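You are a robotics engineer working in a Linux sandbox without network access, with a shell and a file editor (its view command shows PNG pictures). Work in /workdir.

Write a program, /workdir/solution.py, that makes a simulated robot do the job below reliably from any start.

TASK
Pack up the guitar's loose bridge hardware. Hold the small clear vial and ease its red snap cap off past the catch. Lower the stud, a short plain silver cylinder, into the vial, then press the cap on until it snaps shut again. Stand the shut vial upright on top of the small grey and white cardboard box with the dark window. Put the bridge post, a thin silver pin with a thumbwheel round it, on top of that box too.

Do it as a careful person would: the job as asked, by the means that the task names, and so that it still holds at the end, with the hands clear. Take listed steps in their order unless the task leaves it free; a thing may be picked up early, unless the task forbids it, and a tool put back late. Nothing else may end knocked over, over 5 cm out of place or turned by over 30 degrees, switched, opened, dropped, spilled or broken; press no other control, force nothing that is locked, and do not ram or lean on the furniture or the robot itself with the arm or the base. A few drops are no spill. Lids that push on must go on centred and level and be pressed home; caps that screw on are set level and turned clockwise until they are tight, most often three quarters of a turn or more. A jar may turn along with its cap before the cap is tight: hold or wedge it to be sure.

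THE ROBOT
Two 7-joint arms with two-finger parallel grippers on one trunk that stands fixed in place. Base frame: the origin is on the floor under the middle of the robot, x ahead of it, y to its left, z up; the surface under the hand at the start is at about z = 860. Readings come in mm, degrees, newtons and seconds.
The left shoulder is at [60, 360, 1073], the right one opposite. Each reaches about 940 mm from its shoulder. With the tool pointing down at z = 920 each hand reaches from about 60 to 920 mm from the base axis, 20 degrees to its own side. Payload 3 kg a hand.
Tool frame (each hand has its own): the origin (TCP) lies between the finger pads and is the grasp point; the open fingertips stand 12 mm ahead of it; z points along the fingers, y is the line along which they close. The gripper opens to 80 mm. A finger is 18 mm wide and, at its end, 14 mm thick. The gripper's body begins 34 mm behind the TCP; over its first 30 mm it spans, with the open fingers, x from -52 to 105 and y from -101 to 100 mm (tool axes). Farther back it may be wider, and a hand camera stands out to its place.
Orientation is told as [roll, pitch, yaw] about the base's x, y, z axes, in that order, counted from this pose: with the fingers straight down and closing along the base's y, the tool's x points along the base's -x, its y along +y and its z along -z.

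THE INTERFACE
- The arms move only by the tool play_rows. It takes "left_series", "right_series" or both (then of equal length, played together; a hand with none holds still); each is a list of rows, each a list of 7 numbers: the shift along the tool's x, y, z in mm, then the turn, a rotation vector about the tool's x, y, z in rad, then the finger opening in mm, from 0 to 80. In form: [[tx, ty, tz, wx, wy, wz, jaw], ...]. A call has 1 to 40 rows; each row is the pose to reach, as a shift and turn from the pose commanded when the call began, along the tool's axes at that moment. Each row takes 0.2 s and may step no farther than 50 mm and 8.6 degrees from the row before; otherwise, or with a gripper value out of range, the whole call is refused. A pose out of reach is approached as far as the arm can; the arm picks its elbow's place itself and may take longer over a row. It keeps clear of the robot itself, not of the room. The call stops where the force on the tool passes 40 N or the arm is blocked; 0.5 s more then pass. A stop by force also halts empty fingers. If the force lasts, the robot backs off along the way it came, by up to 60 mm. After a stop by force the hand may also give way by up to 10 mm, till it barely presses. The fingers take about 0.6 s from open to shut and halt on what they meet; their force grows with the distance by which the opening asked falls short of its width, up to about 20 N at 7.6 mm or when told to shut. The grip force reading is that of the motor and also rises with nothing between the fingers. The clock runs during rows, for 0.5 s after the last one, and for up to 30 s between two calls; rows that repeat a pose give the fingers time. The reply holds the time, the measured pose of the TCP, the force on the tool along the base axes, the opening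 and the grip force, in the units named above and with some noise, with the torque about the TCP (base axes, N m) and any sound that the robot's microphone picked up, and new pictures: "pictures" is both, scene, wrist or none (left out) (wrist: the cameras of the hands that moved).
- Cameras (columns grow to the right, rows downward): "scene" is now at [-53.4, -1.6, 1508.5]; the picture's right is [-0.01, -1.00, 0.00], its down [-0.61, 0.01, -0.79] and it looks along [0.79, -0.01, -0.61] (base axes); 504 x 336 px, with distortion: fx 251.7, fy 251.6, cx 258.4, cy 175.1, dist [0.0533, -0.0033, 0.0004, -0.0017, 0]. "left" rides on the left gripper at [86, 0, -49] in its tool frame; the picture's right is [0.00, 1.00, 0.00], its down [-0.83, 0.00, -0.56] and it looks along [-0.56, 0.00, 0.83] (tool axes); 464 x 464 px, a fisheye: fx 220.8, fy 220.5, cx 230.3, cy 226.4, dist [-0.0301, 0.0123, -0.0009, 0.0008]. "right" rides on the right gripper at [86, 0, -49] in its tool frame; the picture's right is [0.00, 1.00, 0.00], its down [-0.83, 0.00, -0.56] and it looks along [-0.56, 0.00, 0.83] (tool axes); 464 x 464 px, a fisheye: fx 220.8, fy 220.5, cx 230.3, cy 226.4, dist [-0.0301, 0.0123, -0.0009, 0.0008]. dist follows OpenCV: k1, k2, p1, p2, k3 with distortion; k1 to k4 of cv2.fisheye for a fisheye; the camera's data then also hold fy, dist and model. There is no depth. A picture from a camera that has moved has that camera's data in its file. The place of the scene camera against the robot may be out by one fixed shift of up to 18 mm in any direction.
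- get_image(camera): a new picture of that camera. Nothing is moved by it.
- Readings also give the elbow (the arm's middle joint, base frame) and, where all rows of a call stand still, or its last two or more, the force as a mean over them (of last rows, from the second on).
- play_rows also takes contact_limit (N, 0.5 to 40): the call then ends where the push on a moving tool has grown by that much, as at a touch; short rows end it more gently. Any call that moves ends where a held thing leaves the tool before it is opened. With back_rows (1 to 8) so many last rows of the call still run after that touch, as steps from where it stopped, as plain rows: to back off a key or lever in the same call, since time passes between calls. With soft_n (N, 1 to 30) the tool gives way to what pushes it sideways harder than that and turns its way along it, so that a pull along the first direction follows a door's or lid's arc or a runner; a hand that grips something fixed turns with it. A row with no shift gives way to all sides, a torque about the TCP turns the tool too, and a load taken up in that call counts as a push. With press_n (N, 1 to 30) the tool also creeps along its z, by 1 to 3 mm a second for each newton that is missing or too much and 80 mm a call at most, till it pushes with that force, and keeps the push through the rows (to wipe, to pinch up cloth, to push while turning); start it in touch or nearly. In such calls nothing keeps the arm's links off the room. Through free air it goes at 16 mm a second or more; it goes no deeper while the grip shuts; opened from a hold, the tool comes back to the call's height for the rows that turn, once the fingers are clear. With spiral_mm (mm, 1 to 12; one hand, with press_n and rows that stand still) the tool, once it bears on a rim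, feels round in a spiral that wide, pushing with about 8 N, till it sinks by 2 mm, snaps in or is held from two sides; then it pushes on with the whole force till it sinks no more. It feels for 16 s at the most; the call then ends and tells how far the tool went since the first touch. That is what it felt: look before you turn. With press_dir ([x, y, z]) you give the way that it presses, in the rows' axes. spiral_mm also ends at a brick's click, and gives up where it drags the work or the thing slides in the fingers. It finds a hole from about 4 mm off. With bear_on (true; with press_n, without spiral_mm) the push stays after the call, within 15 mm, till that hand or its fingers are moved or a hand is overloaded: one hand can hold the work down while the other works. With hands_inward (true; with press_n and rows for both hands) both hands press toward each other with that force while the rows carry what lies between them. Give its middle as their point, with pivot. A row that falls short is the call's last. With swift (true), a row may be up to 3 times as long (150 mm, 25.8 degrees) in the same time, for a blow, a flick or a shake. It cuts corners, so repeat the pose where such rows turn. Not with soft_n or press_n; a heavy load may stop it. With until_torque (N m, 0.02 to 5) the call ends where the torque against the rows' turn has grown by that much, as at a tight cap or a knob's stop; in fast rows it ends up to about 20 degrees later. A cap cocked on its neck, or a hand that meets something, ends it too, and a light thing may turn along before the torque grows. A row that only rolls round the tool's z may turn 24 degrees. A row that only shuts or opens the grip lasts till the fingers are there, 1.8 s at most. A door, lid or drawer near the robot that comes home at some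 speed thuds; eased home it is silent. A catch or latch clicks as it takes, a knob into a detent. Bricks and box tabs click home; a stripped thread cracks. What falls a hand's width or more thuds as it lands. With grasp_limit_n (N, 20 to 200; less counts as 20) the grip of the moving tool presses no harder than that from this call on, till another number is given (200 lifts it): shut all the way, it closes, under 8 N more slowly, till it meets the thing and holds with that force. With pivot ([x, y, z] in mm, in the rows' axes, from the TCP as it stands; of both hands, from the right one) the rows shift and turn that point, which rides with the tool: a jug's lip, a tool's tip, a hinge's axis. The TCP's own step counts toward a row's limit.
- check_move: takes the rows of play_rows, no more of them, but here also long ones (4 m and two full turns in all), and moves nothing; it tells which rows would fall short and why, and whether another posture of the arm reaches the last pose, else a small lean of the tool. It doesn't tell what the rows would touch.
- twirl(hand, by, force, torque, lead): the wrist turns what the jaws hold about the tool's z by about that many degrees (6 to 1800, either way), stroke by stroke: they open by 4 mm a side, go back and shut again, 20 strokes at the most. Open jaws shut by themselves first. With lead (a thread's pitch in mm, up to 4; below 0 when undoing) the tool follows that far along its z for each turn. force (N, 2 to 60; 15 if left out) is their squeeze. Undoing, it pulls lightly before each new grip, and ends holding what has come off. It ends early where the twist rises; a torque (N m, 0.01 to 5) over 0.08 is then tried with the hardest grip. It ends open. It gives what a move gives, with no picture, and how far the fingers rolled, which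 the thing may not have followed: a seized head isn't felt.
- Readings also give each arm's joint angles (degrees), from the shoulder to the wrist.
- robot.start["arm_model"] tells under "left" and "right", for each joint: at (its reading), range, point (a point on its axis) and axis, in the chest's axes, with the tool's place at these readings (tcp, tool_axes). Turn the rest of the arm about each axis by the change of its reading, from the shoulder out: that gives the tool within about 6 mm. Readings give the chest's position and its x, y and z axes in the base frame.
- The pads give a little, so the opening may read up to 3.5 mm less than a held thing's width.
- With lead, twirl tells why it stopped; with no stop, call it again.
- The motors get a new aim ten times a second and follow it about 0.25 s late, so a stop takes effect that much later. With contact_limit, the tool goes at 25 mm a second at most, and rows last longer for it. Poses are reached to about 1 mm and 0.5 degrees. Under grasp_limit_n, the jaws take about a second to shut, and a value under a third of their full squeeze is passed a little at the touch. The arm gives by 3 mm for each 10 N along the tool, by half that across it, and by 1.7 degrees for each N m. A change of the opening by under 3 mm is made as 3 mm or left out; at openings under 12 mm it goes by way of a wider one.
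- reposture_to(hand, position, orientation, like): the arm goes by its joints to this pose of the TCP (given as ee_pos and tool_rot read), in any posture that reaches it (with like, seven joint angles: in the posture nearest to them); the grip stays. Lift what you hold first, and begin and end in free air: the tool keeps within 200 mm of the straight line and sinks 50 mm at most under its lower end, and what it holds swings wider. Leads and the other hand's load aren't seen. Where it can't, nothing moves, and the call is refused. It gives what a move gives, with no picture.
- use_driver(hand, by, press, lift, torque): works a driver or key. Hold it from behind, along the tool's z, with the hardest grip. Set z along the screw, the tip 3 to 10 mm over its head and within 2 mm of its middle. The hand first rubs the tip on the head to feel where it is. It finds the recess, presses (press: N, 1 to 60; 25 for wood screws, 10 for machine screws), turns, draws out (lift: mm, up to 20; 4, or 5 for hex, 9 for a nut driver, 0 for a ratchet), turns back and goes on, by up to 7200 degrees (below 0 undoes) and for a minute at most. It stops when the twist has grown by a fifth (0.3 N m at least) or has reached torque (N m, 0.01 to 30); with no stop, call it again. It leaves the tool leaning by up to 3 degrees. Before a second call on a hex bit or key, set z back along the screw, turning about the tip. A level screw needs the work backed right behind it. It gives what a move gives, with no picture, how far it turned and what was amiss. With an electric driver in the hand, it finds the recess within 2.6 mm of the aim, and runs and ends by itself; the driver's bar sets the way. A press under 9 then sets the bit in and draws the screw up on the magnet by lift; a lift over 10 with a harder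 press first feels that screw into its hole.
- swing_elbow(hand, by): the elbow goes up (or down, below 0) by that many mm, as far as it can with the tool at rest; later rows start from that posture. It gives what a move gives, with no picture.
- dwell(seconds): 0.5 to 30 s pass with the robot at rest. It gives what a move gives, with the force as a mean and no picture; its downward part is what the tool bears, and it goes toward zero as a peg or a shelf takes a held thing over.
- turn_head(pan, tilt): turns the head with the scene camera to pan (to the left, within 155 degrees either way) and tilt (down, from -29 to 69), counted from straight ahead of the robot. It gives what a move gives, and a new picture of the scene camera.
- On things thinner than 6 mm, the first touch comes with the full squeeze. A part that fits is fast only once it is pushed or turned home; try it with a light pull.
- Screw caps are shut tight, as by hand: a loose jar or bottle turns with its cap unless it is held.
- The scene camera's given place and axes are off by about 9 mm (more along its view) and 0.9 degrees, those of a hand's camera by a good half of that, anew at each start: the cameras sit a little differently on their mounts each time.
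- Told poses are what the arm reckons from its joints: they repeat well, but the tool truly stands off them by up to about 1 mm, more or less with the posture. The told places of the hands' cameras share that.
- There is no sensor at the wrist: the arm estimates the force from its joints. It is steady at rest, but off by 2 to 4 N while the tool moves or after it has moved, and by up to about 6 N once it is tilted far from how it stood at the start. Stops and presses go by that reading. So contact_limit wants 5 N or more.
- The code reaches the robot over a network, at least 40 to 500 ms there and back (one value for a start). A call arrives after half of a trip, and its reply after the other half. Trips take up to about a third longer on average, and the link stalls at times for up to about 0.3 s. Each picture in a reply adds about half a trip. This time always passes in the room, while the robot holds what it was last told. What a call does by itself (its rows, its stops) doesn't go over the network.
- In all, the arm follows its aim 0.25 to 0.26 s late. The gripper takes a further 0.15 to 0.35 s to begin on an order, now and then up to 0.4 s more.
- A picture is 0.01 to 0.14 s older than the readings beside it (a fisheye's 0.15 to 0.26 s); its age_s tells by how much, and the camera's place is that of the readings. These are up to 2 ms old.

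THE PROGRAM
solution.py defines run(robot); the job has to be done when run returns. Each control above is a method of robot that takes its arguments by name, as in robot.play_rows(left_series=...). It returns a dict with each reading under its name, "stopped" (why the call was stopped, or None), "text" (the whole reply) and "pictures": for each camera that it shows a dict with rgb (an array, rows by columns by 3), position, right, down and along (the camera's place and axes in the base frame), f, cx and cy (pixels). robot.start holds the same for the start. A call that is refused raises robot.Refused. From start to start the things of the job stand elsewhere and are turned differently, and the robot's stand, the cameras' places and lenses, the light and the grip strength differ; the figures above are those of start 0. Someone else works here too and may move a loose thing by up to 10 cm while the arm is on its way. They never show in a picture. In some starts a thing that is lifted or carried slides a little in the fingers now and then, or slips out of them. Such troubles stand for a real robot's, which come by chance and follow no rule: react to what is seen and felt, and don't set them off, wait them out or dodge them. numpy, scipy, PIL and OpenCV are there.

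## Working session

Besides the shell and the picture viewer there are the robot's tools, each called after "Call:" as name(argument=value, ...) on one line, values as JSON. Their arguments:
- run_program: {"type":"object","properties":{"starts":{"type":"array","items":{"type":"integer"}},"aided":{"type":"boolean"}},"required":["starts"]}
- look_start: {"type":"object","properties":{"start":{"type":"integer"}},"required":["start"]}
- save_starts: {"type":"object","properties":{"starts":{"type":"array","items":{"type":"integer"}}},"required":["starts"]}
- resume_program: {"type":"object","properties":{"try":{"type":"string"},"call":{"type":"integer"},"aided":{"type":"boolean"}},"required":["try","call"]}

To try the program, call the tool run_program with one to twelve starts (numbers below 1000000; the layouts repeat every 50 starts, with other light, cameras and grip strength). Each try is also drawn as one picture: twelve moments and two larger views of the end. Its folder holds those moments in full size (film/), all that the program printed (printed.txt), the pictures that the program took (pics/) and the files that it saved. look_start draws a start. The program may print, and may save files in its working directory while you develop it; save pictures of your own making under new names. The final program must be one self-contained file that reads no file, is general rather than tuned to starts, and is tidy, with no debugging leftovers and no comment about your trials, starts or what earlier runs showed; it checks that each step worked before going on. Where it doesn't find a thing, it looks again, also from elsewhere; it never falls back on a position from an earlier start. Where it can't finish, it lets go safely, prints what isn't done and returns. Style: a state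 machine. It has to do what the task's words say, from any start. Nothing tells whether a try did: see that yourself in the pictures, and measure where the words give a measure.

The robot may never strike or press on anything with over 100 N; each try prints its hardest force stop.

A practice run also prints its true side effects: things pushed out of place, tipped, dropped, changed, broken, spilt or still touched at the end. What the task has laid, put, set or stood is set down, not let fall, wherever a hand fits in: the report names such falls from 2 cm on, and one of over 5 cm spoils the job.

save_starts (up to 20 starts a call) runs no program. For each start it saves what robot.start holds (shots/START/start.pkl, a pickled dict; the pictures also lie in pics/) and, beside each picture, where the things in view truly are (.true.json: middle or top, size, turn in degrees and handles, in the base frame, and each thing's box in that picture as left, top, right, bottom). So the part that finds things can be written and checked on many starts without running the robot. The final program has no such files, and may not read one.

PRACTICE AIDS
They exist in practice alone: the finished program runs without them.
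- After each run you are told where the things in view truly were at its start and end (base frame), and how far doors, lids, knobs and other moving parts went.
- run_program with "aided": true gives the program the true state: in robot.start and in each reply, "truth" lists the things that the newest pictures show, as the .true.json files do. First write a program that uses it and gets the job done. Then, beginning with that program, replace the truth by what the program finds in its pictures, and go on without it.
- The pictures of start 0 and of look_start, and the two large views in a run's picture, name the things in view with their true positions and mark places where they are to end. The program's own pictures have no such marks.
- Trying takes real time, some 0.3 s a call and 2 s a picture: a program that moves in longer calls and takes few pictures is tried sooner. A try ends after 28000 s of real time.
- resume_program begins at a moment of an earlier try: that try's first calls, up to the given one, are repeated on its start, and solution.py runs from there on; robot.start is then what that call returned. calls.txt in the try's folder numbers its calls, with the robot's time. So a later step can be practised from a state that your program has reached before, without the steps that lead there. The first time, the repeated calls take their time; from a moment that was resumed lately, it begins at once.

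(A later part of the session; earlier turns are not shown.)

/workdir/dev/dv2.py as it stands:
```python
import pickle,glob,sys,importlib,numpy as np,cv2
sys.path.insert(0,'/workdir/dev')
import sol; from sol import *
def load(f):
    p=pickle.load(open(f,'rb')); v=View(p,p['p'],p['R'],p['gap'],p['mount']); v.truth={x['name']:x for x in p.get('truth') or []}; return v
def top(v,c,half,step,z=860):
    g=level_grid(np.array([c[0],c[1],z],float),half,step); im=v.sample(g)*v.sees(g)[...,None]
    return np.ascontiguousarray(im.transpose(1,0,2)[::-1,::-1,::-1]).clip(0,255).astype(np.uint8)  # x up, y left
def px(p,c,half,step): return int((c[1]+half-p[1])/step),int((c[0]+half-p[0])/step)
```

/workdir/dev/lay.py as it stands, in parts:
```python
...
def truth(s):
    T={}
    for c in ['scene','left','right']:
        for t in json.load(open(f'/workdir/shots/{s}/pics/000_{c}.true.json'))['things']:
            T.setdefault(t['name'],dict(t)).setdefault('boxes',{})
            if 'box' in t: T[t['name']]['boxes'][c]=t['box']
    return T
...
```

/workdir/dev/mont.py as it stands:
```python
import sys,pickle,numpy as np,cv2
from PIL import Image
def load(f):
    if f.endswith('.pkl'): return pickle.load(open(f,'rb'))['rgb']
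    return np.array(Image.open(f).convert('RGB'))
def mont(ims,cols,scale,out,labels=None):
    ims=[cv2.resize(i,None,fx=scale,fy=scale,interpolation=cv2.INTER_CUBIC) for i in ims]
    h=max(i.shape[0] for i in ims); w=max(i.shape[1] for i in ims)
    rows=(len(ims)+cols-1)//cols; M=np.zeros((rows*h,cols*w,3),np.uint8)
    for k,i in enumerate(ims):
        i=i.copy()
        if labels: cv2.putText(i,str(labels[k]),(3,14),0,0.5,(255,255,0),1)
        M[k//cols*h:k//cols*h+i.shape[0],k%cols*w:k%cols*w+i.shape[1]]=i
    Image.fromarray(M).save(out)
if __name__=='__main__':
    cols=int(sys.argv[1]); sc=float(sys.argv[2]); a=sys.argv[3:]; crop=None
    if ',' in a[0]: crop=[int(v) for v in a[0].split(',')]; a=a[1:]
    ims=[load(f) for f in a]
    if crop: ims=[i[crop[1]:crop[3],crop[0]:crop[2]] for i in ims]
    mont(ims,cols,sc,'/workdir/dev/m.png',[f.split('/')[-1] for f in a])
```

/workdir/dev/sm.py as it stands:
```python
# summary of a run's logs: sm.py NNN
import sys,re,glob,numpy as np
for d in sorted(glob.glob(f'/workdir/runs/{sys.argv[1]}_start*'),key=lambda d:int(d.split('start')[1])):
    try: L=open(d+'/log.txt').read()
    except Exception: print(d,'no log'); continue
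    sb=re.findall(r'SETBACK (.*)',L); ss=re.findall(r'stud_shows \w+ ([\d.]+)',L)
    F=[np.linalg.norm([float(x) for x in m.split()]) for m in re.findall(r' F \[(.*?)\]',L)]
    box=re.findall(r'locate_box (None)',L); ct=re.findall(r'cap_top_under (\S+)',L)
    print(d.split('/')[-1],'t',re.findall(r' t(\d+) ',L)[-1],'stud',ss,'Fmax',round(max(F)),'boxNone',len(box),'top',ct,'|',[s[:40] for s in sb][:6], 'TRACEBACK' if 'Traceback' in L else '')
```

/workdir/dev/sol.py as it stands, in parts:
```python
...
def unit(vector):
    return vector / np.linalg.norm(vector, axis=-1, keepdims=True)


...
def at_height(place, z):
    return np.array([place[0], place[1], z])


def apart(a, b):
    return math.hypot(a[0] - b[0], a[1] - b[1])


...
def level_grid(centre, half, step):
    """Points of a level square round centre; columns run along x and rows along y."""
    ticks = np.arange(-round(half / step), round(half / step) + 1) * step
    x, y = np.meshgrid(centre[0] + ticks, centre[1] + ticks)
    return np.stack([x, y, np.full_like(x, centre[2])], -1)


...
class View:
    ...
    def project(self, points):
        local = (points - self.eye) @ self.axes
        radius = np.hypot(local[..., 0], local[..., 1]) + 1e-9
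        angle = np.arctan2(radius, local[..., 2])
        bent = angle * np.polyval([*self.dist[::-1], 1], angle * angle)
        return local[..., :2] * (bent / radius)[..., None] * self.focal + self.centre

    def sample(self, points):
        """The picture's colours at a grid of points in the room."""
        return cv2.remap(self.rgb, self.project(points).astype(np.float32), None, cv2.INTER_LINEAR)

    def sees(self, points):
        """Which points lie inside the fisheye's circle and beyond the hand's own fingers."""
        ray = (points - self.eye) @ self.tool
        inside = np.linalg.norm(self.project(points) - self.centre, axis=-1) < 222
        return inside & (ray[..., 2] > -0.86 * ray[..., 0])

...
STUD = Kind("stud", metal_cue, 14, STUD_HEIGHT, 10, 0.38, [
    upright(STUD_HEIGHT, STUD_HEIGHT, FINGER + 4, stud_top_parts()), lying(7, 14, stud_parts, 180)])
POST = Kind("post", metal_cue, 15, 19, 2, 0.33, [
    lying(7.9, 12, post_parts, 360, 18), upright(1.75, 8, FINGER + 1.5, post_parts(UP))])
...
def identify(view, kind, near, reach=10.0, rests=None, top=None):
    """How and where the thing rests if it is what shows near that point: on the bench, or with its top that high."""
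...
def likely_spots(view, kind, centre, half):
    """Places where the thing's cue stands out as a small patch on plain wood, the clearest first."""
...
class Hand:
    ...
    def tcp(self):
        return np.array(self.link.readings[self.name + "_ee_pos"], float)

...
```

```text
truly, at the end (base frame, mm): fret wire vial middle [763.0, -297.0, 911.0], turned 89.0 degrees; tailpiece stud middle [762.0, -297.0, 904.0], turned 94.0 degrees; bridge box middle [748.0, -262.0, 876.0], turned -68.0 degrees; bridge post middle [738.0, -236.0, 900.0], turned -67.0 degrees; test box toggle switch middle [703.0, -130.0, 908.0], turned to 32.0 degrees (shut 32.0, open -32.0); box flap middle [724.0, -203.0, 877.0], turned to -0.0 degrees (shut 0.0, open 150.0); test box level knob middle [752.0, -78.0, 903.0], turned to 0.0 degrees (shut 0.0, open 270.0); pickup test box middle [739.0, -103.0, 880.0], turned -122.0 degrees; red vial cap middle [763.0, -297.0, 935.0], turned 103.0 degrees; vernier caliper middle [662.0, -42.0, 866.0], turned -106.0 degrees; cavity cover template middle [645.0, -50.0, 862.0], turned -90.0 degrees; caliper slider middle [684.0, 11.0, 867.0], slid to -0.0 (shut 0.0, open 110.0); drill chuck key middle [732.0, -350.0, 869.0], turned -180.0 degrees; small yellow screwdriver middle [743.0, -366.0, 866.0], turned 43.0 degrees; amber screwdriver middle [764.0, -370.0, 868.0], turned 53.0 degrees; unfinished guitar body middle [548.0, -340.0, 899.0], turned -95.0 degrees
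truly, parts that move: caliper slider slides from 0 (shut) to 110 (open) mm: -0 at the start, -0 to -0 on the way, -0 at the end; box flap turns from 0 (shut) to 150 (open) degrees: -0 at the start, -0 to -0 on the way, -0 at the end; middle bench drawer slides from 0 (shut) to 340 (open) mm: 0 at the start, 0 to 0 on the way, 0 at the end; test box level knob turns from 0 (shut) to 270 (open) degrees: 0 at the start, 0 to 0 on the way, 0 at the end; test box toggle switch turns from 32 (shut) to -32 (open) degrees: 32 at the start, 32 to 32 on the way, 32 at the end; ceiling spotlight switch turns from -28 (shut) to 28 (open) degrees: 28 at the start, 28 to 28 on the way, 28 at the end; bench lamp switch turns from -28 (shut) to 28 (open) degrees: 28 at the start, 28 to 28 on the way, 28 at the end; notebook cover turns from 0 (shut) to 175 (open) degrees: -0 at the start, -0 to -0 on the way, -0 at the end
The job is done.

start 304: the program ran to its end; ended at 254 s after 158 calls; force stops 0; side effects: none; picture: runs/028_start304/film.png
truly, at the start (base frame, mm): fret wire vial middle [500.0, 100.0, 878.0], turned -90.0 degrees; tailpiece stud middle [797.0, -210.0, 868.0], turned -90.0 degrees; bridge box middle [748.0, -262.0, 876.0], turned -68.0 degrees; bridge post middle [537.0, 123.0, 867.0], turned 122.0 degrees; red vial cap middle [500.0, 100.0, 902.0], turned -90.0 degrees; unfinished guitar body middle [548.0, -340.0, 899.0], turned -95.0 degrees; body routing template middle [470.0, -238.0, 868.0], turned -90.0 degrees; caliper slider middle [684.0, 11.0, 867.0], slid to -0.0 (shut 0.0, open 110.0); green pencil middle [609.0, -467.0, 925.0], turned 121.0 degrees; maple headstock veneer middle [695.0, 380.0, 861.0], turned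 -93.0 degrees; vernier caliper middle [662.0, -42.0, 866.0], turned -106.0 degrees; cavity cover template middle [645.0, -50.0, 862.0], turned -90.0 degrees; black humbucker pickup middle [820.0, 220.0, 869.0], turned -69.0 degrees; box flap middle [723.0, -203.0, 877.0], turned to -0.0 degrees (shut 0.0, open 150.0); drill chuck key middle [732.0, -351.0, 869.0], turned -180.0 degrees; test box level knob middle [752.0, -78.0, 903.0], turned to 0.0 degrees (shut 0.0, open 270.0)
truly, at the end (base frame, mm): fret wire vial middle [764.0, -298.0, 911.0], turned 90.0 degrees; tailpiece stud middle [763.0, -299.0, 904.0], turned 88.0 degrees; bridge box middle [748.0, -262.0, 876.0], turned -68.0 degrees; bridge post middle [734.0, -226.0, 900.0], turned 113.0 degrees; test box toggle switch middle [703.0, -130.0, 908.0], turned to 32.0 degrees (shut 32.0, open -32.0); box flap middle [723.0, -203.0, 877.0], turned to 0.0 degrees (shut 0.0, open 150.0); test box level knob middle [752.0, -78.0, 903.0], turned to 0.0 degrees (shut 0.0, open 270.0); pickup test box middle [739.0, -103.0, 880.0], turned -122.0 degrees; red vial cap middle [764.0, -298.0, 935.0], turned 90.0 degrees; vernier caliper middle [662.0, -42.0, 866.0], turned -106.0 degrees; cavity cover template middle [645.0, -50.0, 862.0], turned -90.0 degrees; caliper slider middle [684.0, 11.0, 867.0], slid to -0.0 (shut 0.0, open 110.0); drill chuck key middle [732.0, -351.0, 869.0], turned -180.0 degrees; small yellow screwdriver middle [743.0, -367.0, 866.0], turned 43.0 degrees; amber screwdriver middle [764.0, -371.0, 868.0], turned 53.0 degrees; unfinished guitar body middle [548.0, -340.0, 899.0], turned -95.0 degrees
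truly, parts that move: caliper slider slides from 0 (shut) to 110 (open) mm: -0 at the start, -0 to -0 on the way, -0 at the end; box flap turns from 0 (shut) to 150 (open) degrees: -0 at the start, -0 to -0 on the way, 0 at the end; test box level knob turns from 0 (shut) to 270 (open) degrees: 0 at the start, 0 to 0 on the way, 0 at the end; middle bench drawer slides from 0 (shut) to 340 (open) mm: 0 at the start, 0 to 0 on the way, 0 at the end; test box toggle switch turns from 32 (shut) to -32 (open) degrees: 32 at the start, 32 to 32 on the way, 32 at the end; bench lamp switch turns from -28 (shut) to 28 (open) degrees: 28 at the start, 28 to 28 on the way, 28 at the end; notebook cover turns from 0 (shut) to 175 (open) degrees: -0 at the start, -0 to -0 on the way, -0 at the end; right bench drawer slides from 0 (shut) to 340 (open) mm: 62 at the start, 62 to 62 on the way, 62 at the end
The job is done.

start 355: the program ran to its end; ended at 406 s after 231 calls; force stops 0; side effects: none; picture: runs/028_start355/film.png
truly, at the start (base frame, mm): fret wire vial middle [500.0, 50.0, 878.0], turned -90.0 degrees; tailpiece stud middle [797.0, -260.0, 868.0], turned -90.0 degrees; bridge box middle [748.0, -312.0, 876.0], turned -68.0 degrees; bridge post middle [373.0, 117.0, 867.0], turned -47.0 degrees; red vial cap middle [500.0, 50.0, 902.0], turned -90.0 degrees; body routing template middle [471.0, -288.0, 868.0], turned -90.0 degrees; unfinished guitar body middle [548.0, -390.0, 899.0], turned -95.0 degrees; maple headstock veneer middle [695.0, 330.0, 861.0], turned -93.0 degrees; caliper slider middle [684.0, -39.0, 867.0], slid to -0.0 (shut 0.0, open 110.0); black humbucker pickup middle [820.0, 170.0, 869.0], turned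 -69.0 degrees; vernier caliper middle [662.0, -92.0, 866.0], turned -106.0 degrees; cavity cover template middle [645.0, -100.0, 862.0], turned -90.0 degrees; green pencil middle [609.0, -517.0, 925.0], turned 121.0 degrees; glue brush middle [800.0, 371.0, 867.0], turned -77.0 degrees; cream humbucker pickup middle [895.0, 170.0, 869.0], turned -103.0 degrees; test box level knob middle [752.0, -128.0, 903.0], turned to 0.0 degrees (shut 0.0, open 270.0)
truly, at the end (base frame, mm): fret wire vial middle [761.0, -347.0, 911.0], turned 90.0 degrees; tailpiece stud middle [761.0, -348.0, 904.0], turned 83.0 degrees; bridge box middle [748.0, -312.0, 876.0], turned -68.0 degrees; bridge post middle [373.0, 117.0, 867.0], turned -47.0 degrees; green pencil middle [609.0, -517.0, 925.0], turned 121.0 degrees; slotted rosewood fingerboard middle [675.0, 700.0, 863.0], turned -89.0 degrees; unfinished guitar body middle [548.0, -390.0, 899.0], turned -95.0 degrees; middle bench drawer middle [553.0, 350.0, 731.0], slid to 0.0 (shut 0.0, open 340.0); maple headstock veneer middle [695.0, 330.0, 861.0], turned -93.0 degrees; sponge middle [790.0, 560.0, 876.0]; eraser middle [770.0, 680.0, 866.0], turned -138.0 degrees; blue rag middle [410.0, -488.0, 768.0], turned -90.0 degrees; cardboard tube middle [694.0, -720.0, 885.0], turned -155.0 degrees; body routing template middle [471.0, -288.0, 868.0], turned -90.0 degrees; abrasive box lid middle [413.0, -500.0, 729.0], turned -90.0 degrees; spiral notebook middle [606.0, -863.0, 868.0], turned -93.0 degrees
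truly, parts that move: caliper slider slides from 0 (shut) to 110 (open) mm: -0 at the start, -0 to -0 on the way, -0 at the end; test box level knob turns from 0 (shut) to 270 (open) degrees: 0 at the start, 0 to 0 on the way, 0 at the end; middle bench drawer slides from 0 (shut) to 340 (open) mm: 0 at the start, 0 to 0 on the way, 0 at the end; box flap turns from 0 (shut) to 150 (open) degrees: -0 at the start, -0 to -0 on the way, -0 at the end; test box toggle switch turns from 32 (shut) to -32 (open) degrees: 32 at the start, 32 to 32 on the way, 32 at the end; right bench drawer slides from 0 (shut) to 340 (open) mm: 62 at the start, 62 to 62 on the way, 62 at the end; glue pot dial turns from 0 (shut) to 180 (open) degrees: 0 at the start, 0 to 0 on the way, 0 at the end
insert_stud: the stud missed the vial
bring_round: the post is no longer where it was
bring_round: the post is no longer where it was
bring_round: the post is no longer where it was
bring_round: the post is no longer where it was
bring_round: the post is no longer where it was
bring_round: the post is no longer where it was
bring_round: the post is no longer where it was
bring_round: the fingers didn't get round the post
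bring_round: the fingers didn't get round the post
bring_round: the fingers didn't get round the post
bring_round: the post is no longer where it was
Not done: put the post on the box

start 406: the program ran to its end; ended at 295 s after 181 calls; force stops 0; side effects: none; picture: runs/028_start406/film.png
truly, at the start (base frame, mm): fret wire vial middle [500.0, 100.0, 878.0], turned -90.0 degrees; tailpiece stud middle [797.0, -210.0, 868.0], turned -90.0 degrees; bridge box middle [748.0, -262.0, 876.0], turned -68.0 degrees; bridge post middle [433.0, 407.0, 867.0], turned 81.0 degrees; unfinished guitar body middle [548.0, -340.0, 899.0], turned -95.0 degrees; maple headstock veneer middle [695.0, 380.0, 861.0], turned -93.0 degrees; box flap middle [723.0, -203.0, 877.0], turned to -0.0 degrees (shut 0.0, open 150.0); green pencil middle [609.0, -467.0, 925.0], turned 121.0 degrees; red vial cap middle [500.0, 100.0, 902.0], turned -90.0 degrees; drill chuck key middle [732.0, -351.0, 869.0], turned -180.0 degrees; body routing template middle [470.0, -238.0, 868.0], turned -90.0 degrees; black humbucker pickup middle [820.0, 220.0, 869.0], turned -69.0 degrees; small yellow screwdriver middle [743.0, -367.0, 866.0], turned 43.0 degrees; test box level knob middle [752.0, -78.0, 903.0], turned to 0.0 degrees (shut 0.0, open 270.0); pickup test box middle [739.0, -103.0, 880.0], turned -122.0 degrees; amber screwdriver middle [764.0, -371.0, 868.0], turned 53.0 degrees
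truly, at the end (base frame, mm): fret wire vial middle [762.0, -298.0, 911.0], turned 89.0 degrees; tailpiece stud middle [762.0, -299.0, 904.0], turned 92.0 degrees; bridge box middle [748.0, -262.0, 876.0], turned -68.0 degrees; bridge post middle [737.0, -238.0, 900.0], turned -72.0 degrees; test box toggle switch middle [703.0, -130.0, 908.0], turned to 32.0 degrees (shut 32.0, open -32.0); box flap middle [723.0, -203.0, 877.0], turned to -0.0 degrees (shut 0.0, open 150.0); test box level knob middle [752.0, -78.0, 903.0], turned to 0.0 degrees (shut 0.0, open 270.0); pickup test box middle [739.0, -103.0, 880.0], turned -122.0 degrees; red vial cap middle [762.0, -298.0, 935.0], turned 88.0 degrees; vernier caliper middle [662.0, -42.0, 866.0], turned -106.0 degrees; cavity cover template middle [645.0, -50.0, 862.0], turned -90.0 degrees; caliper slider middle [684.0, 11.0, 867.0], slid to -0.0 (shut 0.0, open 110.0); drill chuck key middle [732.0, -351.0, 869.0], turned -180.0 degrees; small yellow screwdriver middle [743.0, -367.0, 866.0], turned 43.0 degrees; amber screwdriver middle [764.0, -371.0, 868.0], turned 53.0 degrees; unfinished guitar body middle [548.0, -340.0, 899.0], turned -95.0 degrees
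truly, parts that move: box flap turns from 0 (shut) to 150 (open) degrees: -0 at the start, -0 to -0 on the way, -0 at the end; test box level knob turns from 0 (shut) to 270 (open) degrees: 0 at the start, 0 to 0 on the way, 0 at the end; middle bench drawer slides from 0 (shut) to 340 (open) mm: 0 at the start, 0 to 0 on the way, 0 at the end; caliper slider slides from 0 (shut) to 110 (open) mm: -0 at the start, -0 to -0 on the way, -0 at the end; test box toggle switch turns from 32 (shut) to -32 (open) degrees: 32 at the start, 32 to 32 on the way, 32 at the end; right bench drawer slides from 0 (shut) to 340 (open) mm: 62 at the start, 62 to 62 on the way, 62 at the end
The job is done.

start 457: the program ran to its end; ended at 273 s after 166 calls; force stops 0; side effects: none; picture: runs/028_start457/film.png
truly, at the start (base frame, mm): fret wire vial middle [500.0, 100.0, 878.0], turned -90.0 degrees; tailpiece stud middle [797.0, -210.0, 868.0], turned -90.0 degrees; bridge box middle [748.0, -262.0, 876.0], turned -68.0 degrees; bridge post middle [505.0, 236.0, 867.0], turned 14.0 degrees; unfinished guitar body middle [548.0, -340.0, 899.0], turned -95.0 degrees; box flap middle [723.0, -203.0, 877.0], turned to -0.0 degrees (shut 0.0, open 150.0); body routing template middle [470.0, -238.0, 868.0], turned -90.0 degrees; green pencil middle [609.0, -467.0, 925.0], turned 121.0 degrees; drill chuck key middle [732.0, -351.0, 869.0], turned -180.0 degrees; small yellow screwdriver middle [743.0, -367.0, 866.0], turned 43.0 degrees; red vial cap middle [500.0, 100.0, 902.0], turned -90.0 degrees; amber screwdriver middle [764.0, -371.0, 868.0], turned 53.0 degrees; pickup test box middle [739.0, -103.0, 880.0], turned -122.0 degrees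; test box level knob middle [752.0, -78.0, 903.0], turned to 0.0 degrees (shut 0.0, open 270.0); cavity cover template middle [645.0, -50.0, 862.0], turned -90.0 degrees; black centre punch middle [756.0, -424.0, 865.0], turned -123.0 degrees
truly, at the end (base frame, mm): fret wire vial middle [761.0, -299.0, 911.0], turned 73.0 degrees; tailpiece stud middle [760.0, -299.0, 904.0], turned 93.0 degrees; bridge box middle [748.0, -262.0, 876.0], turned -68.0 degrees; bridge post middle [733.0, -223.0, 900.0], turned 111.0 degrees; test box toggle switch middle [703.0, -130.0, 908.0], turned to 32.0 degrees (shut 32.0, open -32.0); box flap middle [723.0, -203.0, 877.0], turned to -0.0 degrees (shut 0.0, open 150.0); test box level knob middle [752.0, -78.0, 903.0], turned to 0.0 degrees (shut 0.0, open 270.0); pickup test box middle [739.0, -103.0, 880.0], turned -122.0 degrees; red vial cap middle [761.0, -299.0, 935.0], turned 72.0 degrees; vernier caliper middle [662.0, -42.0, 866.0], turned -106.0 degrees; cavity cover template middle [645.0, -50.0, 862.0], turned -90.0 degrees; caliper slider middle [684.0, 11.0, 867.0], slid to -0.0 (shut 0.0, open 110.0); drill chuck key middle [732.0, -351.0, 869.0], turned -180.0 degrees; small yellow screwdriver middle [743.0, -367.0, 866.0], turned 43.0 degrees; amber screwdriver middle [764.0, -371.0, 868.0], turned 53.0 degrees; unfinished guitar body middle [548.0, -340.0, 899.0], turned -95.0 degrees
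truly, parts that move: box flap turns from 0 (shut) to 150 (open) degrees: -0 at the start, -0 to -0 on the way, -0 at the end; test box level knob turns from 0 (shut) to 270 (open) degrees: 0 at the start, 0 to 0 on the way, 0 at the end; test box toggle switch turns from 32 (shut) to -32 (open) degrees: 32 at the start, 32 to 32 on the way, 32 at the end; caliper slider slides from 0 (shut) to 110 (open) mm: -0 at the start, -0 to -0 on the way, -0 at the end; middle bench drawer slides from 0 (shut) to 340 (open) mm: 0 at the start, 0 to 0 on the way, 0 at the end; ceiling spotlight switch turns from -28 (shut) to 28 (open) degrees: 28 at the start, 28 to 28 on the way, 28 at the end; bench lamp switch turns from -28 (shut) to 28 (open) degrees: 28 at the start, 28 to 28 on the way, 28 at the end; notebook cover turns from 0 (shut) to 175 (open) degrees: -0 at the start, -0 to -0 on the way, -0 at the end
The job is done.

start 508: the program ran to its end; ended at 662 s after 365 calls; force stops 0; side effects: none; picture: runs/028_start508/film.png
truly, at the start (base frame, mm): fret wire vial middle [500.0, 50.0, 878.0], turned -90.0 degrees; tailpiece stud middle [797.0, -260.0, 868.0], turned -90.0 degrees; bridge box middle [748.0, -312.0, 876.0], turned -68.0 degrees; bridge post middle [462.0, 355.0, 867.0], turned -48.0 degrees; unfinished guitar body middle [548.0, -390.0, 899.0], turned -95.0 degrees; body routing template middle [470.0, -288.0, 868.0], turned -90.0 degrees; red vial cap middle [500.0, 50.0, 902.0], turned -90.0 degrees; black humbucker pickup middle [820.0, 170.0, 869.0], turned -69.0 degrees; maple headstock veneer middle [695.0, 330.0, 861.0], turned -93.0 degrees; test box toggle switch middle [703.0, -180.0, 908.0],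 turned to 32.0 degrees (shut 32.0, open -32.0); caliper slider middle [684.0, -39.0, 867.0], slid to -0.0 (shut 0.0, open 110.0); green pencil middle [609.0, -517.0, 925.0], turned 121.0 degrees; box flap middle [723.0, -253.0, 877.0], turned to -0.0 degrees (shut 0.0, open 150.0); vernier caliper middle [662.0, -92.0, 866.0], turned -106.0 degrees; cream humbucker pickup middle [895.0, 170.0, 869.0], turned -103.0 degrees; glue brush middle [800.0, 370.0, 867.0], turned -77.0 degrees
truly, at the end (base frame, mm): fret wire vial middle [761.0, -347.0, 911.0], turned 89.0 degrees; tailpiece stud middle [762.0, -346.0, 904.0], turned -66.0 degrees; bridge box middle [748.0, -312.0, 876.0], turned -68.0 degrees; bridge post middle [731.0, -274.0, 900.0], turned 112.0 degrees; test box toggle switch middle [703.0, -180.0, 908.0], turned to 32.0 degrees (shut 32.0, open -32.0); box flap middle [724.0, -253.0, 877.0], turned to -0.0 degrees (shut 0.0, open 150.0); test box level knob middle [752.0, -128.0, 903.0], turned to 0.0 degrees (shut 0.0, open 270.0); pickup test box middle [739.0, -153.0, 880.0], turned -122.0 degrees; red vial cap middle [761.0, -347.0, 935.0], turned -20.0 degrees; vernier caliper middle [662.0, -92.0, 866.0], turned -106.0 degrees; cavity cover template middle [645.0, -100.0, 862.0], turned -90.0 degrees; caliper slider middle [684.0, -39.0, 867.0], slid to -0.0 (shut 0.0, open 110.0); drill chuck key middle [732.0, -401.0, 869.0], turned -180.0 degrees; amber screwdriver middle [764.0, -421.0, 868.0], turned 53.0 degrees; unfinished guitar body middle [548.0, -390.0, 899.0], turned -95.0 degrees; long steel ruler middle [922.0, -364.0, 886.0], turned -107.0 degrees
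truly, parts that move: test box toggle switch turns from 32 (shut) to -32 (open) degrees: 32 at the start, 32 to 32 on the way, 32 at the end; caliper slider slides from 0 (shut) to 110 (open) mm: -0 at the start, -0 to -0 on the way, -0 at the end; box flap turns from 0 (shut) to 150 (open) degrees: -0 at the start, -0 to -0 on the way, -0 at the end; middle bench drawer slides from 0 (shut) to 340 (open) mm: 0 at the start, 0 to 0 on the way, 0 at the end; test box level knob turns from 0 (shut) to 270 (open) degrees: 0 at the start, 0 to 0 on the way, 0 at the end; ceiling spotlight switch turns from -28 (shut) to 28 (open) degrees: 28 at the start, 28 to 28 on the way, 28 at the end; bench lamp switch turns from -28 (shut) to 28 (open) degrees: 28 at the start, 28 to 28 on the way, 28 at the end; right bench drawer slides from 0 (shut) to 340 (open) mm: 62 at the start, 62 to 62 on the way, 62 at the end
insert_stud: the stud slipped out of the right hand
take_stud: the stud is no longer where it was
insert_stud: the stud missed the vial
shut_vial: the cap slipped out of the right hand
shut_vial: the cap slipped out of the right hand
set_aside: the post slipped out of the left hand
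The job is done.

start 559: the program ran to its end; ended at 895 s after 476 calls; force stops 0; side effects: none; picture: runs/028_start559/film.png
truly, at the start (base frame, mm): fret wire vial middle [500.0, 50.0, 878.0], turned -90.0 degrees; tailpiece stud middle [797.0, -260.0, 868.0], turned -90.0 degrees; bridge box middle [748.0, -312.0, 876.0], turned -68.0 degrees; bridge post middle [410.0, 231.0, 867.0], turned -42.0 degrees; red vial cap middle [500.0, 50.0, 902.0], turned -90.0 degrees; body routing template middle [470.0, -288.0, 868.0], turned -90.0 degrees; unfinished guitar body middle [548.0, -390.0, 899.0], turned -95.0 degrees; caliper slider middle [684.0, -39.0, 867.0], slid to -0.0 (shut 0.0, open 110.0); maple headstock veneer middle [695.0, 330.0, 861.0], turned -93.0 degrees; green pencil middle [609.0, -517.0, 925.0], turned 121.0 degrees; vernier caliper middle [662.0, -92.0, 866.0], turned -106.0 degrees; cavity cover template middle [645.0, -100.0, 862.0], turned -90.0 degrees; black humbucker pickup middle [820.0, 170.0, 869.0], turned -69.0 degrees; box flap middle [723.0, -253.0, 877.0], turned to -0.0 degrees (shut 0.0, open 150.0); test box level knob middle [752.0, -128.0, 903.0], turned to 0.0 degrees (shut 0.0, open 270.0); drill chuck key middle [732.0, -401.0, 869.0], turned -180.0 degrees
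truly, at the end (base frame, mm): fret wire vial middle [761.0, -349.0, 911.0], turned 94.0 degrees; tailpiece stud middle [760.0, -349.0, 904.0], turned -69.0 degrees; bridge box middle [748.0, -312.0, 876.0], turned -68.0 degrees; bridge post middle [732.0, -280.0, 901.0], turned -156.0 degrees; test box toggle switch middle [703.0, -180.0, 908.0], turned to 32.0 degrees (shut 32.0, open -32.0); box flap middle [723.0, -253.0, 877.0], turned to -0.0 degrees (shut 0.0, open 150.0); test box level knob middle [752.0, -128.0, 903.0], turned to 0.0 degrees (shut 0.0, open 270.0); pickup test box middle [739.0, -153.0, 880.0], turned -122.0 degrees; red vial cap middle [761.0, -349.0, 935.0], turned 99.0 degrees; vernier caliper middle [662.0, -92.0, 866.0], turned -106.0 degrees; cavity cover template middle [645.0, -100.0, 862.0], turned -90.0 degrees; caliper slider middle [684.0, -39.0, 867.0], slid to -0.0 (shut 0.0, open 110.0); drill chuck key middle [732.0, -401.0, 869.0], turned -180.0 degrees; small yellow screwdriver middle [743.0, -417.0, 866.0], turned 43.0 degrees; amber screwdriver middle [764.0, -421.0, 868.0], turned 53.0 degrees; unfinished guitar body middle [548.0, -390.0, 899.0], turned -95.0 degrees
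truly, parts that move: caliper slider slides from 0 (shut) to 110 (open) mm: -0 at the start, -0 to -0 on the way, -0 at the end; box flap turns from 0 (shut) to 150 (open) degrees: -0 at the start, -0 to -0 on the way, -0 at the end; test box level knob turns from 0 (shut) to 270 (open) degrees: 0 at the start, 0 to 0 on the way, 0 at the end; middle bench drawer slides from 0 (shut) to 340 (open) mm: 0 at the start, 0 to 0 on the way, 0 at the end; test box toggle switch turns from 32 (shut) to -32 (open) degrees: 32 at the start, 32 to 32 on the way, 32 at the end; ceiling spotlight switch turns from -28 (shut) to 28 (open) degrees: 28 at the start, 28 to 28 on the way, 28 at the end; bench lamp switch turns from -28 (shut) to 28 (open) degrees: 28 at the start, 28 to 28 on the way, 28 at the end; right bench drawer slides from 0 (shut) to 340 (open) mm: 62 at the start, 62 to 62 on the way, 62 at the end
insert_stud: the stud slipped out of the right hand
set_aside: the stud slipped out of the right hand
tip_up: the stud slipped out of the right hand
insert_stud: the stud slipped out of the right hand
insert_stud: the stud slipped out of the right hand
take_stud: the stud is no longer where it was
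insert_stud: the stud slipped out of the right hand
put_post: the post slipped out of the right hand
The job is done.

start 610: the program ran to its end; ended at 306 s after 180 calls; force stops 0; side effects: none; picture: runs/028_start610/film.png
truly, at the start (base frame, mm): fret wire vial middle [500.0, 100.0, 878.0], turned -90.0 degrees; tailpiece stud middle [797.0, -210.0, 868.0], turned -90.0 degrees; bridge box middle [748.0, -262.0, 876.0], turned -68.0 degrees; bridge post middle [597.0, 447.0, 867.0], turned 63.0 degrees; red vial cap middle [500.0, 100.0, 902.0], turned -90.0 degrees; unfinished guitar body middle [548.0, -340.0, 899.0], turned -95.0 degrees; box flap middle [723.0, -203.0, 877.0], turned to -0.0 degrees (shut 0.0, open 150.0); maple headstock veneer middle [695.0, 380.0, 861.0], turned -93.0 degrees; body routing template middle [470.0, -238.0, 868.0], turned -90.0 degrees; test box level knob middle [752.0, -78.0, 903.0], turned to 0.0 degrees (shut 0.0, open 270.0); pickup test box middle [739.0, -103.0, 880.0], turned -122.0 degrees; cavity cover template middle [645.0, -50.0, 862.0], turned -90.0 degrees; vernier caliper middle [662.0, -42.0, 866.0], turned -106.0 degrees; drill chuck key middle [732.0, -351.0, 869.0], turned -180.0 degrees; green pencil middle [609.0, -467.0, 925.0], turned 121.0 degrees; small yellow screwdriver middle [743.0, -367.0, 866.0], turned 43.0 degrees
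truly, at the end (base frame, mm): fret wire vial middle [762.0, -297.0, 911.0], turned 90.0 degrees; tailpiece stud middle [761.0, -297.0, 904.0], turned 84.0 degrees; bridge box middle [748.0, -262.0, 876.0], turned -68.0 degrees; bridge post middle [731.0, -222.0, 900.0], turned 113.0 degrees; test box toggle switch middle [703.0, -130.0, 908.0], turned to 32.0 degrees (shut 32.0, open -32.0); box flap middle [723.0, -203.0, 877.0], turned to -0.0 degrees (shut 0.0, open 150.0); test box level knob middle [752.0, -78.0, 903.0], turned to 0.0 degrees (shut 0.0, open 270.0); pickup test box middle [739.0, -103.0, 880.0], turned -122.0 degrees; red vial cap middle [762.0, -297.0, 935.0], turned 91.0 degrees; vernier caliper middle [662.0, -42.0, 866.0], turned -106.0 degrees; cavity cover template middle [645.0, -50.0, 862.0], turned -90.0 degrees; caliper slider middle [684.0, 11.0, 867.0], slid to -0.0 (shut 0.0, open 110.0); drill chuck key middle [732.0, -351.0, 869.0], turned -180.0 degrees; amber screwdriver middle [764.0, -371.0, 868.0], turned 53.0 degrees; unfinished guitar body middle [548.0, -340.0, 899.0], turned -95.0 degrees; long steel ruler middle [922.0, -314.0, 886.0], turned -107.0 degrees
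truly, parts that move: box flap turns from 0 (shut) to 150 (open) degrees: -0 at the start, -0 to -0 on the way, -0 at the end; test box level knob turns from 0 (shut) to 270 (open) degrees: 0 at the start, 0 to 0 on the way, 0 at the end; test box toggle switch turns from 32 (shut) to -32 (open) degrees: 32 at the start, 32 to 32 on the way, 32 at the end; caliper slider slides from 0 (shut) to 110 (open) mm: -0 at the start, -0 to -0 on the way, -0 at the end; middle bench drawer slides from 0 (shut) to 340 (open) mm: 0 at the start, 0 to 0 on the way, 0 at the end; bench lamp switch turns from -28 (shut) to 28 (open) degrees: 28 at the start, 28 to 28 on the way, 28 at the end; ceiling spotlight switch turns from -28 (shut) to 28 (open) degrees: 28 at the start, 28 to 28 on the way, 28 at the end; notebook cover turns from 0 (shut) to 175 (open) degrees: -0 at the start, -0 to -0 on the way, -0 at the end
The job is done.

start 661: the program ran to its end; ended at 399 s after 248 calls; force stops 0; side effects: none; picture: runs/028_start661/film.png
truly, at the start (base frame, mm): fret wire vial middle [450.0, 50.0, 878.0], turned -90.0 degrees; tailpiece stud middle [747.0, -260.0, 868.0], turned -90.0 degrees; bridge box middle [698.0, -312.0, 876.0], turned -68.0 degrees; bridge post middle [542.0, 405.0, 867.0], turned 174.0 degrees; test box toggle switch middle [653.0, -180.0, 908.0], turned to 32.0 degrees (shut 32.0, open -32.0); box flap middle [673.0, -253.0, 877.0], turned to -0.0 degrees (shut 0.0, open 150.0); test box level knob middle [702.0, -128.0, 903.0], turned to 0.0 degrees (shut 0.0, open 270.0); black humbucker pickup middle [770.0, 170.0, 869.0], turned -69.0 degrees; pickup test box middle [689.0, -153.0, 880.0], turned -122.0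 degrees; red vial cap middle [450.0, 50.0, 902.0], turned -90.0 degrees; maple headstock veneer middle [645.0, 330.0, 861.0], turned -93.0 degrees; drill chuck key middle [682.0, -400.0, 869.0], turned -180.0 degrees; caliper slider middle [634.0, -39.0, 867.0], slid to -0.0 (shut 0.0, open 110.0); unfinished guitar body middle [498.0, -390.0, 899.0], turned -95.0 degrees; small yellow screwdriver middle [693.0, -416.0, 866.0], turned 43.0 degrees; cavity cover template middle [595.0, -100.0, 862.0], turned -90.0 degrees
truly, at the end (base frame, mm): fret wire vial middle [710.0, -347.0, 911.0], turned 89.0 degrees; tailpiece stud middle [708.0, -348.0, 904.0], turned 96.0 degrees; bridge box middle [697.0, -312.0, 876.0], turned -67.0 degrees; bridge post middle [681.0, -274.0, 900.0], turned 113.0 degrees; test box toggle switch middle [653.0, -180.0, 908.0], turned to 32.0 degrees (shut 32.0, open -32.0); box flap middle [673.0, -253.0, 877.0], turned to 0.0 degrees (shut 0.0, open 150.0); test box level knob middle [702.0, -128.0, 903.0], turned to 0.0 degrees (shut 0.0, open 270.0); pickup test box middle [689.0, -153.0, 880.0], turned -122.0 degrees; red vial cap middle [710.0, -347.0, 935.0], turned 101.0 degrees; vernier caliper middle [612.0, -92.0, 866.0], turned -106.0 degrees; cavity cover template middle [595.0, -100.0, 862.0], turned -90.0 degrees; caliper slider middle [634.0, -39.0, 867.0], slid to -0.0 (shut 0.0, open 110.0); drill chuck key middle [682.0, -400.0, 869.0], turned -180.0 degrees; small yellow screwdriver middle [693.0, -416.0, 866.0], turned 43.0 degrees; amber screwdriver middle [714.0, -420.0, 868.0], turned 53.0 degrees; unfinished guitar body middle [498.0, -390.0, 899.0], turned -95.0 degrees
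truly, parts that move: test box toggle switch turns from 32 (shut) to -32 (open) degrees: 32 at the start, 32 to 32 on the way, 32 at the end; box flap turns from 0 (shut) to 150 (open) degrees: -0 at the start, -0 to -0 on the way, 0 at the end; test box level knob turns from 0 (shut) to 270 (open) degrees: 0 at the start, 0 to 0 on the way, 0 at the end; caliper slider slides from 0 (shut) to 110 (open) mm: -0 at the start, -0 to -0 on the way, -0 at the end; middle bench drawer slides from 0 (shut) to 340 (open) mm: 0 at the start, 0 to 0 on the way, 0 at the end; notebook cover turns from 0 (shut) to 175 (open) degrees: -0 at the start, -0 to -0 on the way, -0 at the end
set_aside: the post slipped out of the left hand
bring_round: the fingers didn't get round the post
The job is done.
```

```bash
cd /workdir/runs; python3 ../dev/sm.py 028 | cut -c1-130; awk '/STATE take_post/{p=1} p' 028_start355/log.txt | sed -E 's/ +/ /g; s/ F \[.*//' | cut -c1-150 | head -50
```

```text
028_start100 t 326 stud ['0.41'] Fmax 11 boxNone 1 top ['1039.5'] | ["the fingers didn't get round the post"] 
028_start151 t 269 stud ['0.36'] Fmax 11 boxNone 1 top ['1039.5'] | [] 
028_start202 t 329 stud ['0.50'] Fmax 11 boxNone 0 top ['1039.2'] | [] 
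028_start253 t 293 stud ['0.38'] Fmax 11 boxNone 1 top ['1038.3'] | [] 
028_start304 t 253 stud ['0.46'] Fmax 8 boxNone 1 top ['1039.8'] | [] 
028_start355 t 406 stud ['0.37'] Fmax 11 boxNone 0 top ['1038.5'] | ['the stud missed the vial', 'the post is no longer where it w
028_start406 t 294 stud ['0.37'] Fmax 9 boxNone 1 top ['1038.5'] | [] 
028_start457 t 272 stud ['0.50'] Fmax 11 boxNone 0 top ['1040.3'] | [] 
028_start508 t 661 stud ['0.36'] Fmax 12 boxNone 1 top ['1039.0'] | ['the stud slipped out of the right hand', 'the stud is no lon
028_start559 t 895 stud ['0.47'] Fmax 11 boxNone 1 top ['1040.3'] | ['the stud slipped out of the right hand', 'the stud slipped o
028_start610 t 306 stud ['0.54'] Fmax 10 boxNone 1 top ['1040.1'] | [] 
028_start661 t 399 stud ['0.39'] Fmax 8 boxNone 1 top ['1039.3'] | ['the post slipped out of the left hand', "the fingers didn't g
STATE take_post
 #145 t266 r n14 [ 438.4 -599. 1079.6] [ 0.1 0.1 -0.2]
 #146 t268 l n4 [ 560.3 289.4 1096.7] [ 0.1 0.2 -0.3]
 #147 look 30_take_post left 
 spots [0.37, 0.33, 0.33, 0.32, 0.24]
 ident post lying [471.5 535.5 867.9] 0.32 err [103.1 413.5] yaw 90 dyaw 137
 ident post lying [515. 494.5 867.9] 0.32 err [146.6 372.5] yaw 20 dyaw 67
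 ident post lying [671.8 510.5 867.9] 0.36 err [303.4 388.5] yaw 50 dyaw 97
 ident post lying [669. 537.5 867.9] 0.35 err [300.6 415.5] yaw 40 dyaw 87
 ident post lying [501.8 533.5 867.9] 0.32 err [133.4 411.5] yaw 110 dyaw 157
 #148 t272 l n9 [742. 510.2 958.1] [-0.1 0. -0.4]
 #149 look 31_take_post left 
 spots [0.38, 0.32, 0.27, 0.21, 0.19]
 ident post upright [652.6 475.3 861.8] 0.29 err [279.6 358.3] yaw 0 dyaw 47
 ident post lying [776.2 384.2 867.9] 0.26 err [407.9 262.3] yaw 80 dyaw 127
 ident post lying [770.2 412.8 867.9] 0.26 err [401.9 290.8] yaw 80 dyaw 127
 ident post lying [675.5 620.8 867.9] 0.27 err [307.1 498.8] yaw 130 dyaw 177
 ident post lying [701.5 470. 867.9] 0.23 err [333.1 348. ] yaw 80 dyaw 127
 #150 t276 l n7 [541.1 534.7 958. ] [ 0. -0.2 -0.4]
 #151 look 32_take_post left 
 spots [0.5, 0.38, 0.3, 0.16]
 ident post upright [473.6 541.1 861.8] 0.38 err [100.6 424.1] yaw 0 dyaw 47
 ident post lying [515. 500.5 867.9] 0.35 err [146.6 378.5] yaw 0 dyaw 47
 ident post upright [502.9 538.7 861.8] 0.42 err [129.9 421.7] yaw 0 dyaw 47
 ident post lying [432.2 456. 867.9] 0.20 err [ 63.9 334. ] yaw 260 dyaw -53
STATE bring_round
 #152 t278 l n3 [473.7 541. 957.5] [ 0. -0.3 -0.4]
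 #153 t281 l n10 [474. 541.2 911.5] [ 0. -0.2 -0.4]
 #154 look 33_bring_round left 
 ident post upright [473.6 540.1 861.8] 0.24 err [100.6 423.1] yaw 0 dyaw 47
SETBACK the post is no longer where it was
STATE recover
 #155 t283 l n4 [473.5 541. 957.9] [ 0. -0.2 -0.4]
STATE take_post
 #156 t285 l n3 [544. 540.2 957.6] [ 0. 0.3 -0.4]
 #157 look 34_take_post left 
 spots [0.53, 0.37, 0.33]
 ident post upright [474.3 539.9 861.8] 0.41 err [101.3 422.9] yaw 0 dyaw 47
 ident post lying [514.3 499.6 867.9] 0.37 err [146. 377.7] yaw 0 dyaw 47
 ident post upright [503.6 537.9 861.8] 0.45 err [130.6 420.9] yaw 0 dyaw 47
STATE bring_round
 #158 t287 l n3 [474.2 540.5 957.8] [ 0.1 -0.1 -0.3]
 #159 t290 l n10 [474.7 540.2 911.9] [ 0.1 -0.1 -0.4]
 #160 look 35_bring_round left 
 ident post upright [473.8 539.4 861.8] 0.24 err [100.8 422.4] yaw 0 dyaw 47
SETBACK the post is no longer where it was
STATE recover
 #161 t292 l n4 [473.8 540.1 958.7] [ 0.1 -0.1 -0.4]
STATE take_post
 #162 t294 l n3 [544.2 540.9 956.8] [ 0.1 -0.1 -0.4]
```

```bash
cd /workdir/dev; python3 - <<'E'
from dv2 import *
from mont import mont
v=load('../runs/028_start355/30_take_post.pkl')
c=np.array([490,290,860.]); t=top(v,c,310,1.0)
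x,y=px([373,117],c,310,1.0); cv2.circle(t,(x,y),20,(0,255,0),1)
w=load('../runs/028_start355/32_take_post.pkl')
mont([v.rgb.astype(np.uint8),t[...,::-1].copy(),w.rgb.astype(np.uint8)],3,1.0,'m.png')
print(v.sees(np.array([368.,122,868])), v.project(np.array([368.,122,868])))
E
```

```text
False [104.31950345  41.82792854]
```

View /workdir/dev/m.png

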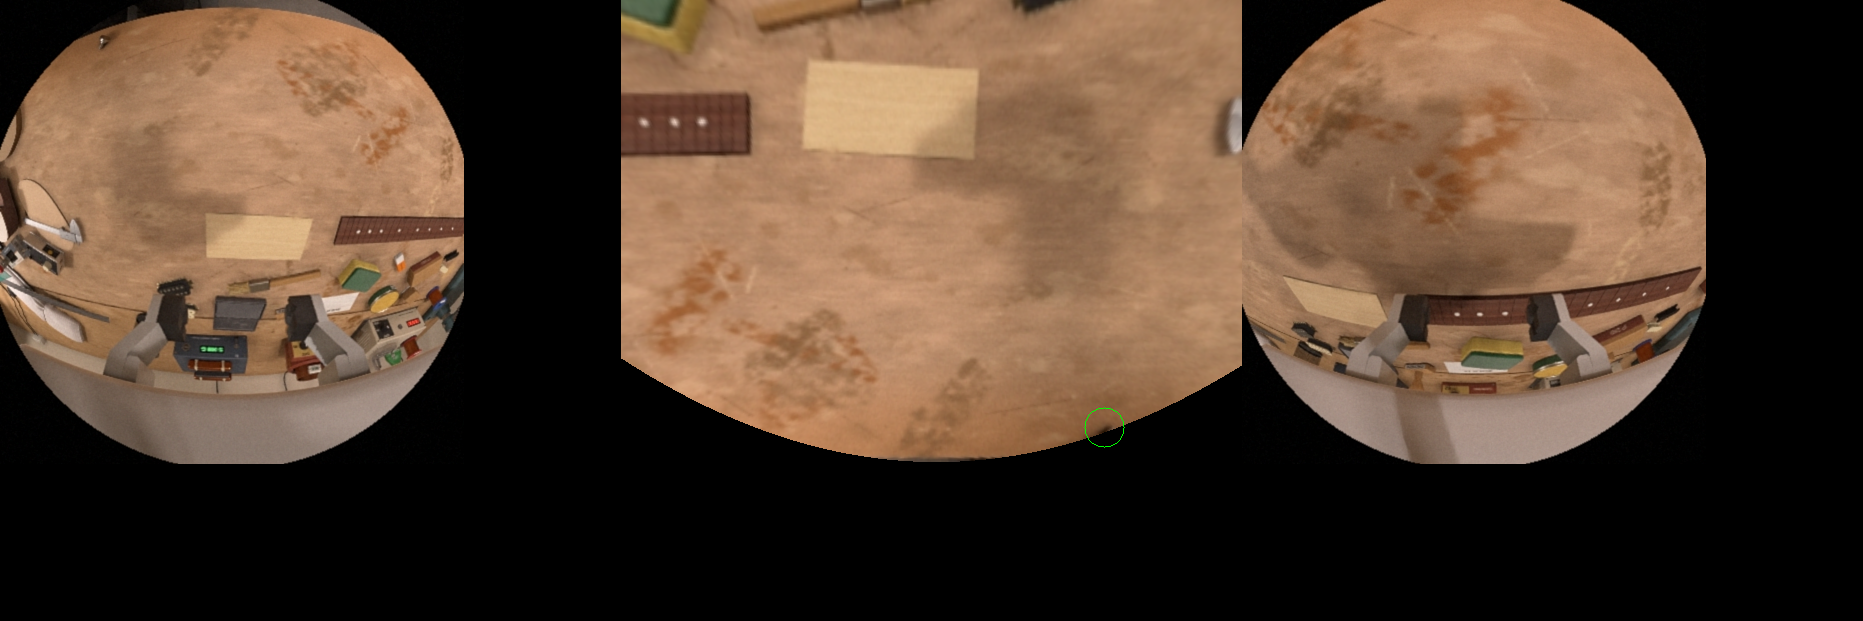

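```bash
cd /workdir/dev; cat > feat.py <<'E'
from dv2 import *
import os,re,time
from multiprocessing import Pool
def feats(v,s):
    g=level_grid(s.place,22,0.5); r=np.linalg.norm(g-s.place,axis=-1)
    rgb=v.sample(g); L=np.log(rgb.mean(-1)+10); R=np.log(rgb[...,0]+10)
    ground=np.median(L[r>15]); gr=np.median(R[r>15])
    lo,hi=np.percentile(L[r<9],[5,99]); 
    return ground-lo,hi-lo,gr-np.percentile(R[r<9],10)
def work(f):
    v=load(f); out=[]
    if not v.truth and 'truth' in pickle.load(open(f,'rb')) and pickle.load(open(f,'rb'))['truth'] is None: return out
    kind,name=(STUD,'tailpiece stud') if 'stud' in f else (POST,'bridge post')
    t=v.truth.get(name); c=np.array(t['centre']) if t else np.array([0,0,0.])
    h=v.tcp[2]-860; centre=at_height(v.eye,860); half=120 if h<125 else 260
    for cl,spot in likely_spots(v,kind,centre,half)[:4]:
        s=identify(v,kind,spot); true=apart(s.place,c)<14
        near=min([apart(s.place,x['centre']) for x in v.truth.values() if 'centre' in x]+[999])
        out.append((f[8:],kind.name,int(true),round(h),s.rest.name,cl,s.score,*feats(v,s),*s.place[:2],unit(v.eye-s.place)[2],near))
    return out
if __name__=='__main__':
    fs=[]
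    for f in sorted(glob.glob('../runs/0[12]*/*_take_post.pkl')+glob.glob('../runs/0[12]*/*_take_stud.pkl')+glob.glob('../runs/0[12]*/*_bring_round.pkl')):
        p=pickle.load(open(f,'rb'))
        if p.get('truth') is not None and abs(p['p'][2]-1010)>3 and 'mount' in p and p['p'][2]>950 and 'bring' not in f: fs.append(f)
    print(len(fs))
    with Pool(2) as P: R=sum(P.map(work,fs,4),[])
    pickle.dump(R,open('feat.pkl','wb'))
E
time python3 feat.py; cat > feat2.py <<'E'
import pickle,numpy as np
R=pickle.load(open('feat.pkl','rb'))
for kind in ('post','stud'):
  for nm,sel in (('close',lambda r:r[3]<125),('survey',lambda r:r[3]>=125)):
    for true in (1,0):
        A=np.array([r[5:10] for r in R if r[1]==kind and r[2]==true and sel(r) and (true or r[5]+r[6]>0.6)],float)
        if len(A): print(kind,nm,'true' if true else 'false',len(A)); print(np.percentile(A,[0,5,50,95,100],axis=0).T.round(2))
E
python3 feat2.py
```

```text
569
post close true 133
[[0.27 0.38 0.59 0.81 0.83]
 [0.26 0.36 0.46 0.64 0.7 ]
 [0.13 0.42 0.54 0.72 0.85]
 [0.32 0.51 0.96 1.26 1.51]
 [0.11 0.4  0.48 0.72 0.88]]
post close false 111
[[ 0.21  0.25  0.37  0.59  0.63]
 [ 0.25  0.29  0.36  0.45  0.46]
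 [-0.06 -0.05  0.26  1.33  2.43]
 [ 0.19  0.22  0.56  1.44  2.94]
 [-0.09 -0.05  0.29  1.18  2.38]]
post survey true 56
[[0.34 0.46 0.61 0.74 0.77]
 [0.3  0.34 0.47 0.58 0.64]
 [0.28 0.41 0.53 0.71 0.82]
 [0.36 0.5  0.77 1.22 1.25]
 [0.27 0.38 0.47 0.65 0.74]]
post survey false 114
[[ 0.18  0.28  0.35  0.47  0.54]
 [ 0.26  0.28  0.33  0.41  0.55]
 [-0.04 -0.01  0.15  1.79  2.25]
 [ 0.17  0.2   0.91  1.83  2.63]
 [-0.07 -0.02  0.06  1.37  2.14]]
stud close true 150
[[0.22 0.58 0.69 0.77 0.81]
 [0.34 0.39 0.6  0.69 0.72]
 [0.19 0.33 0.63 0.87 1.01]
 [0.31 0.55 1.16 1.51 1.88]
 [0.17 0.29 0.58 0.7  0.82]]
stud close false 265
[[ 0.15  0.2   0.31  0.58  0.69]
 [ 0.23  0.31  0.43  0.56  0.59]
 [-0.34  0.03  0.76  2.13  2.73]
 [ 0.22  0.3   1.07  2.53  2.85]
 [-0.38  0.02  0.8   2.25  2.66]]
stud survey true 68
[[0.67 0.72 0.75 0.77 0.78]
 [0.41 0.57 0.64 0.71 0.73]
 [0.35 0.59 0.79 0.93 0.96]
 [0.8  0.91 1.16 1.37 1.43]
 [0.35 0.54 0.66 0.76 0.82]]
stud survey false 286
[[ 0.21  0.26  0.35  0.54  0.63]
 [ 0.23  0.27  0.37  0.49  0.64]
 [-0.32 -0.04  0.95  1.41  2.53]
 [ 0.14  0.24  1.09  1.78  2.79]
 [-0.23 -0.03  0.91  1.34  2.47]]
real	1m35.207s
user	3m0.930s
sys	0m4.648s
```

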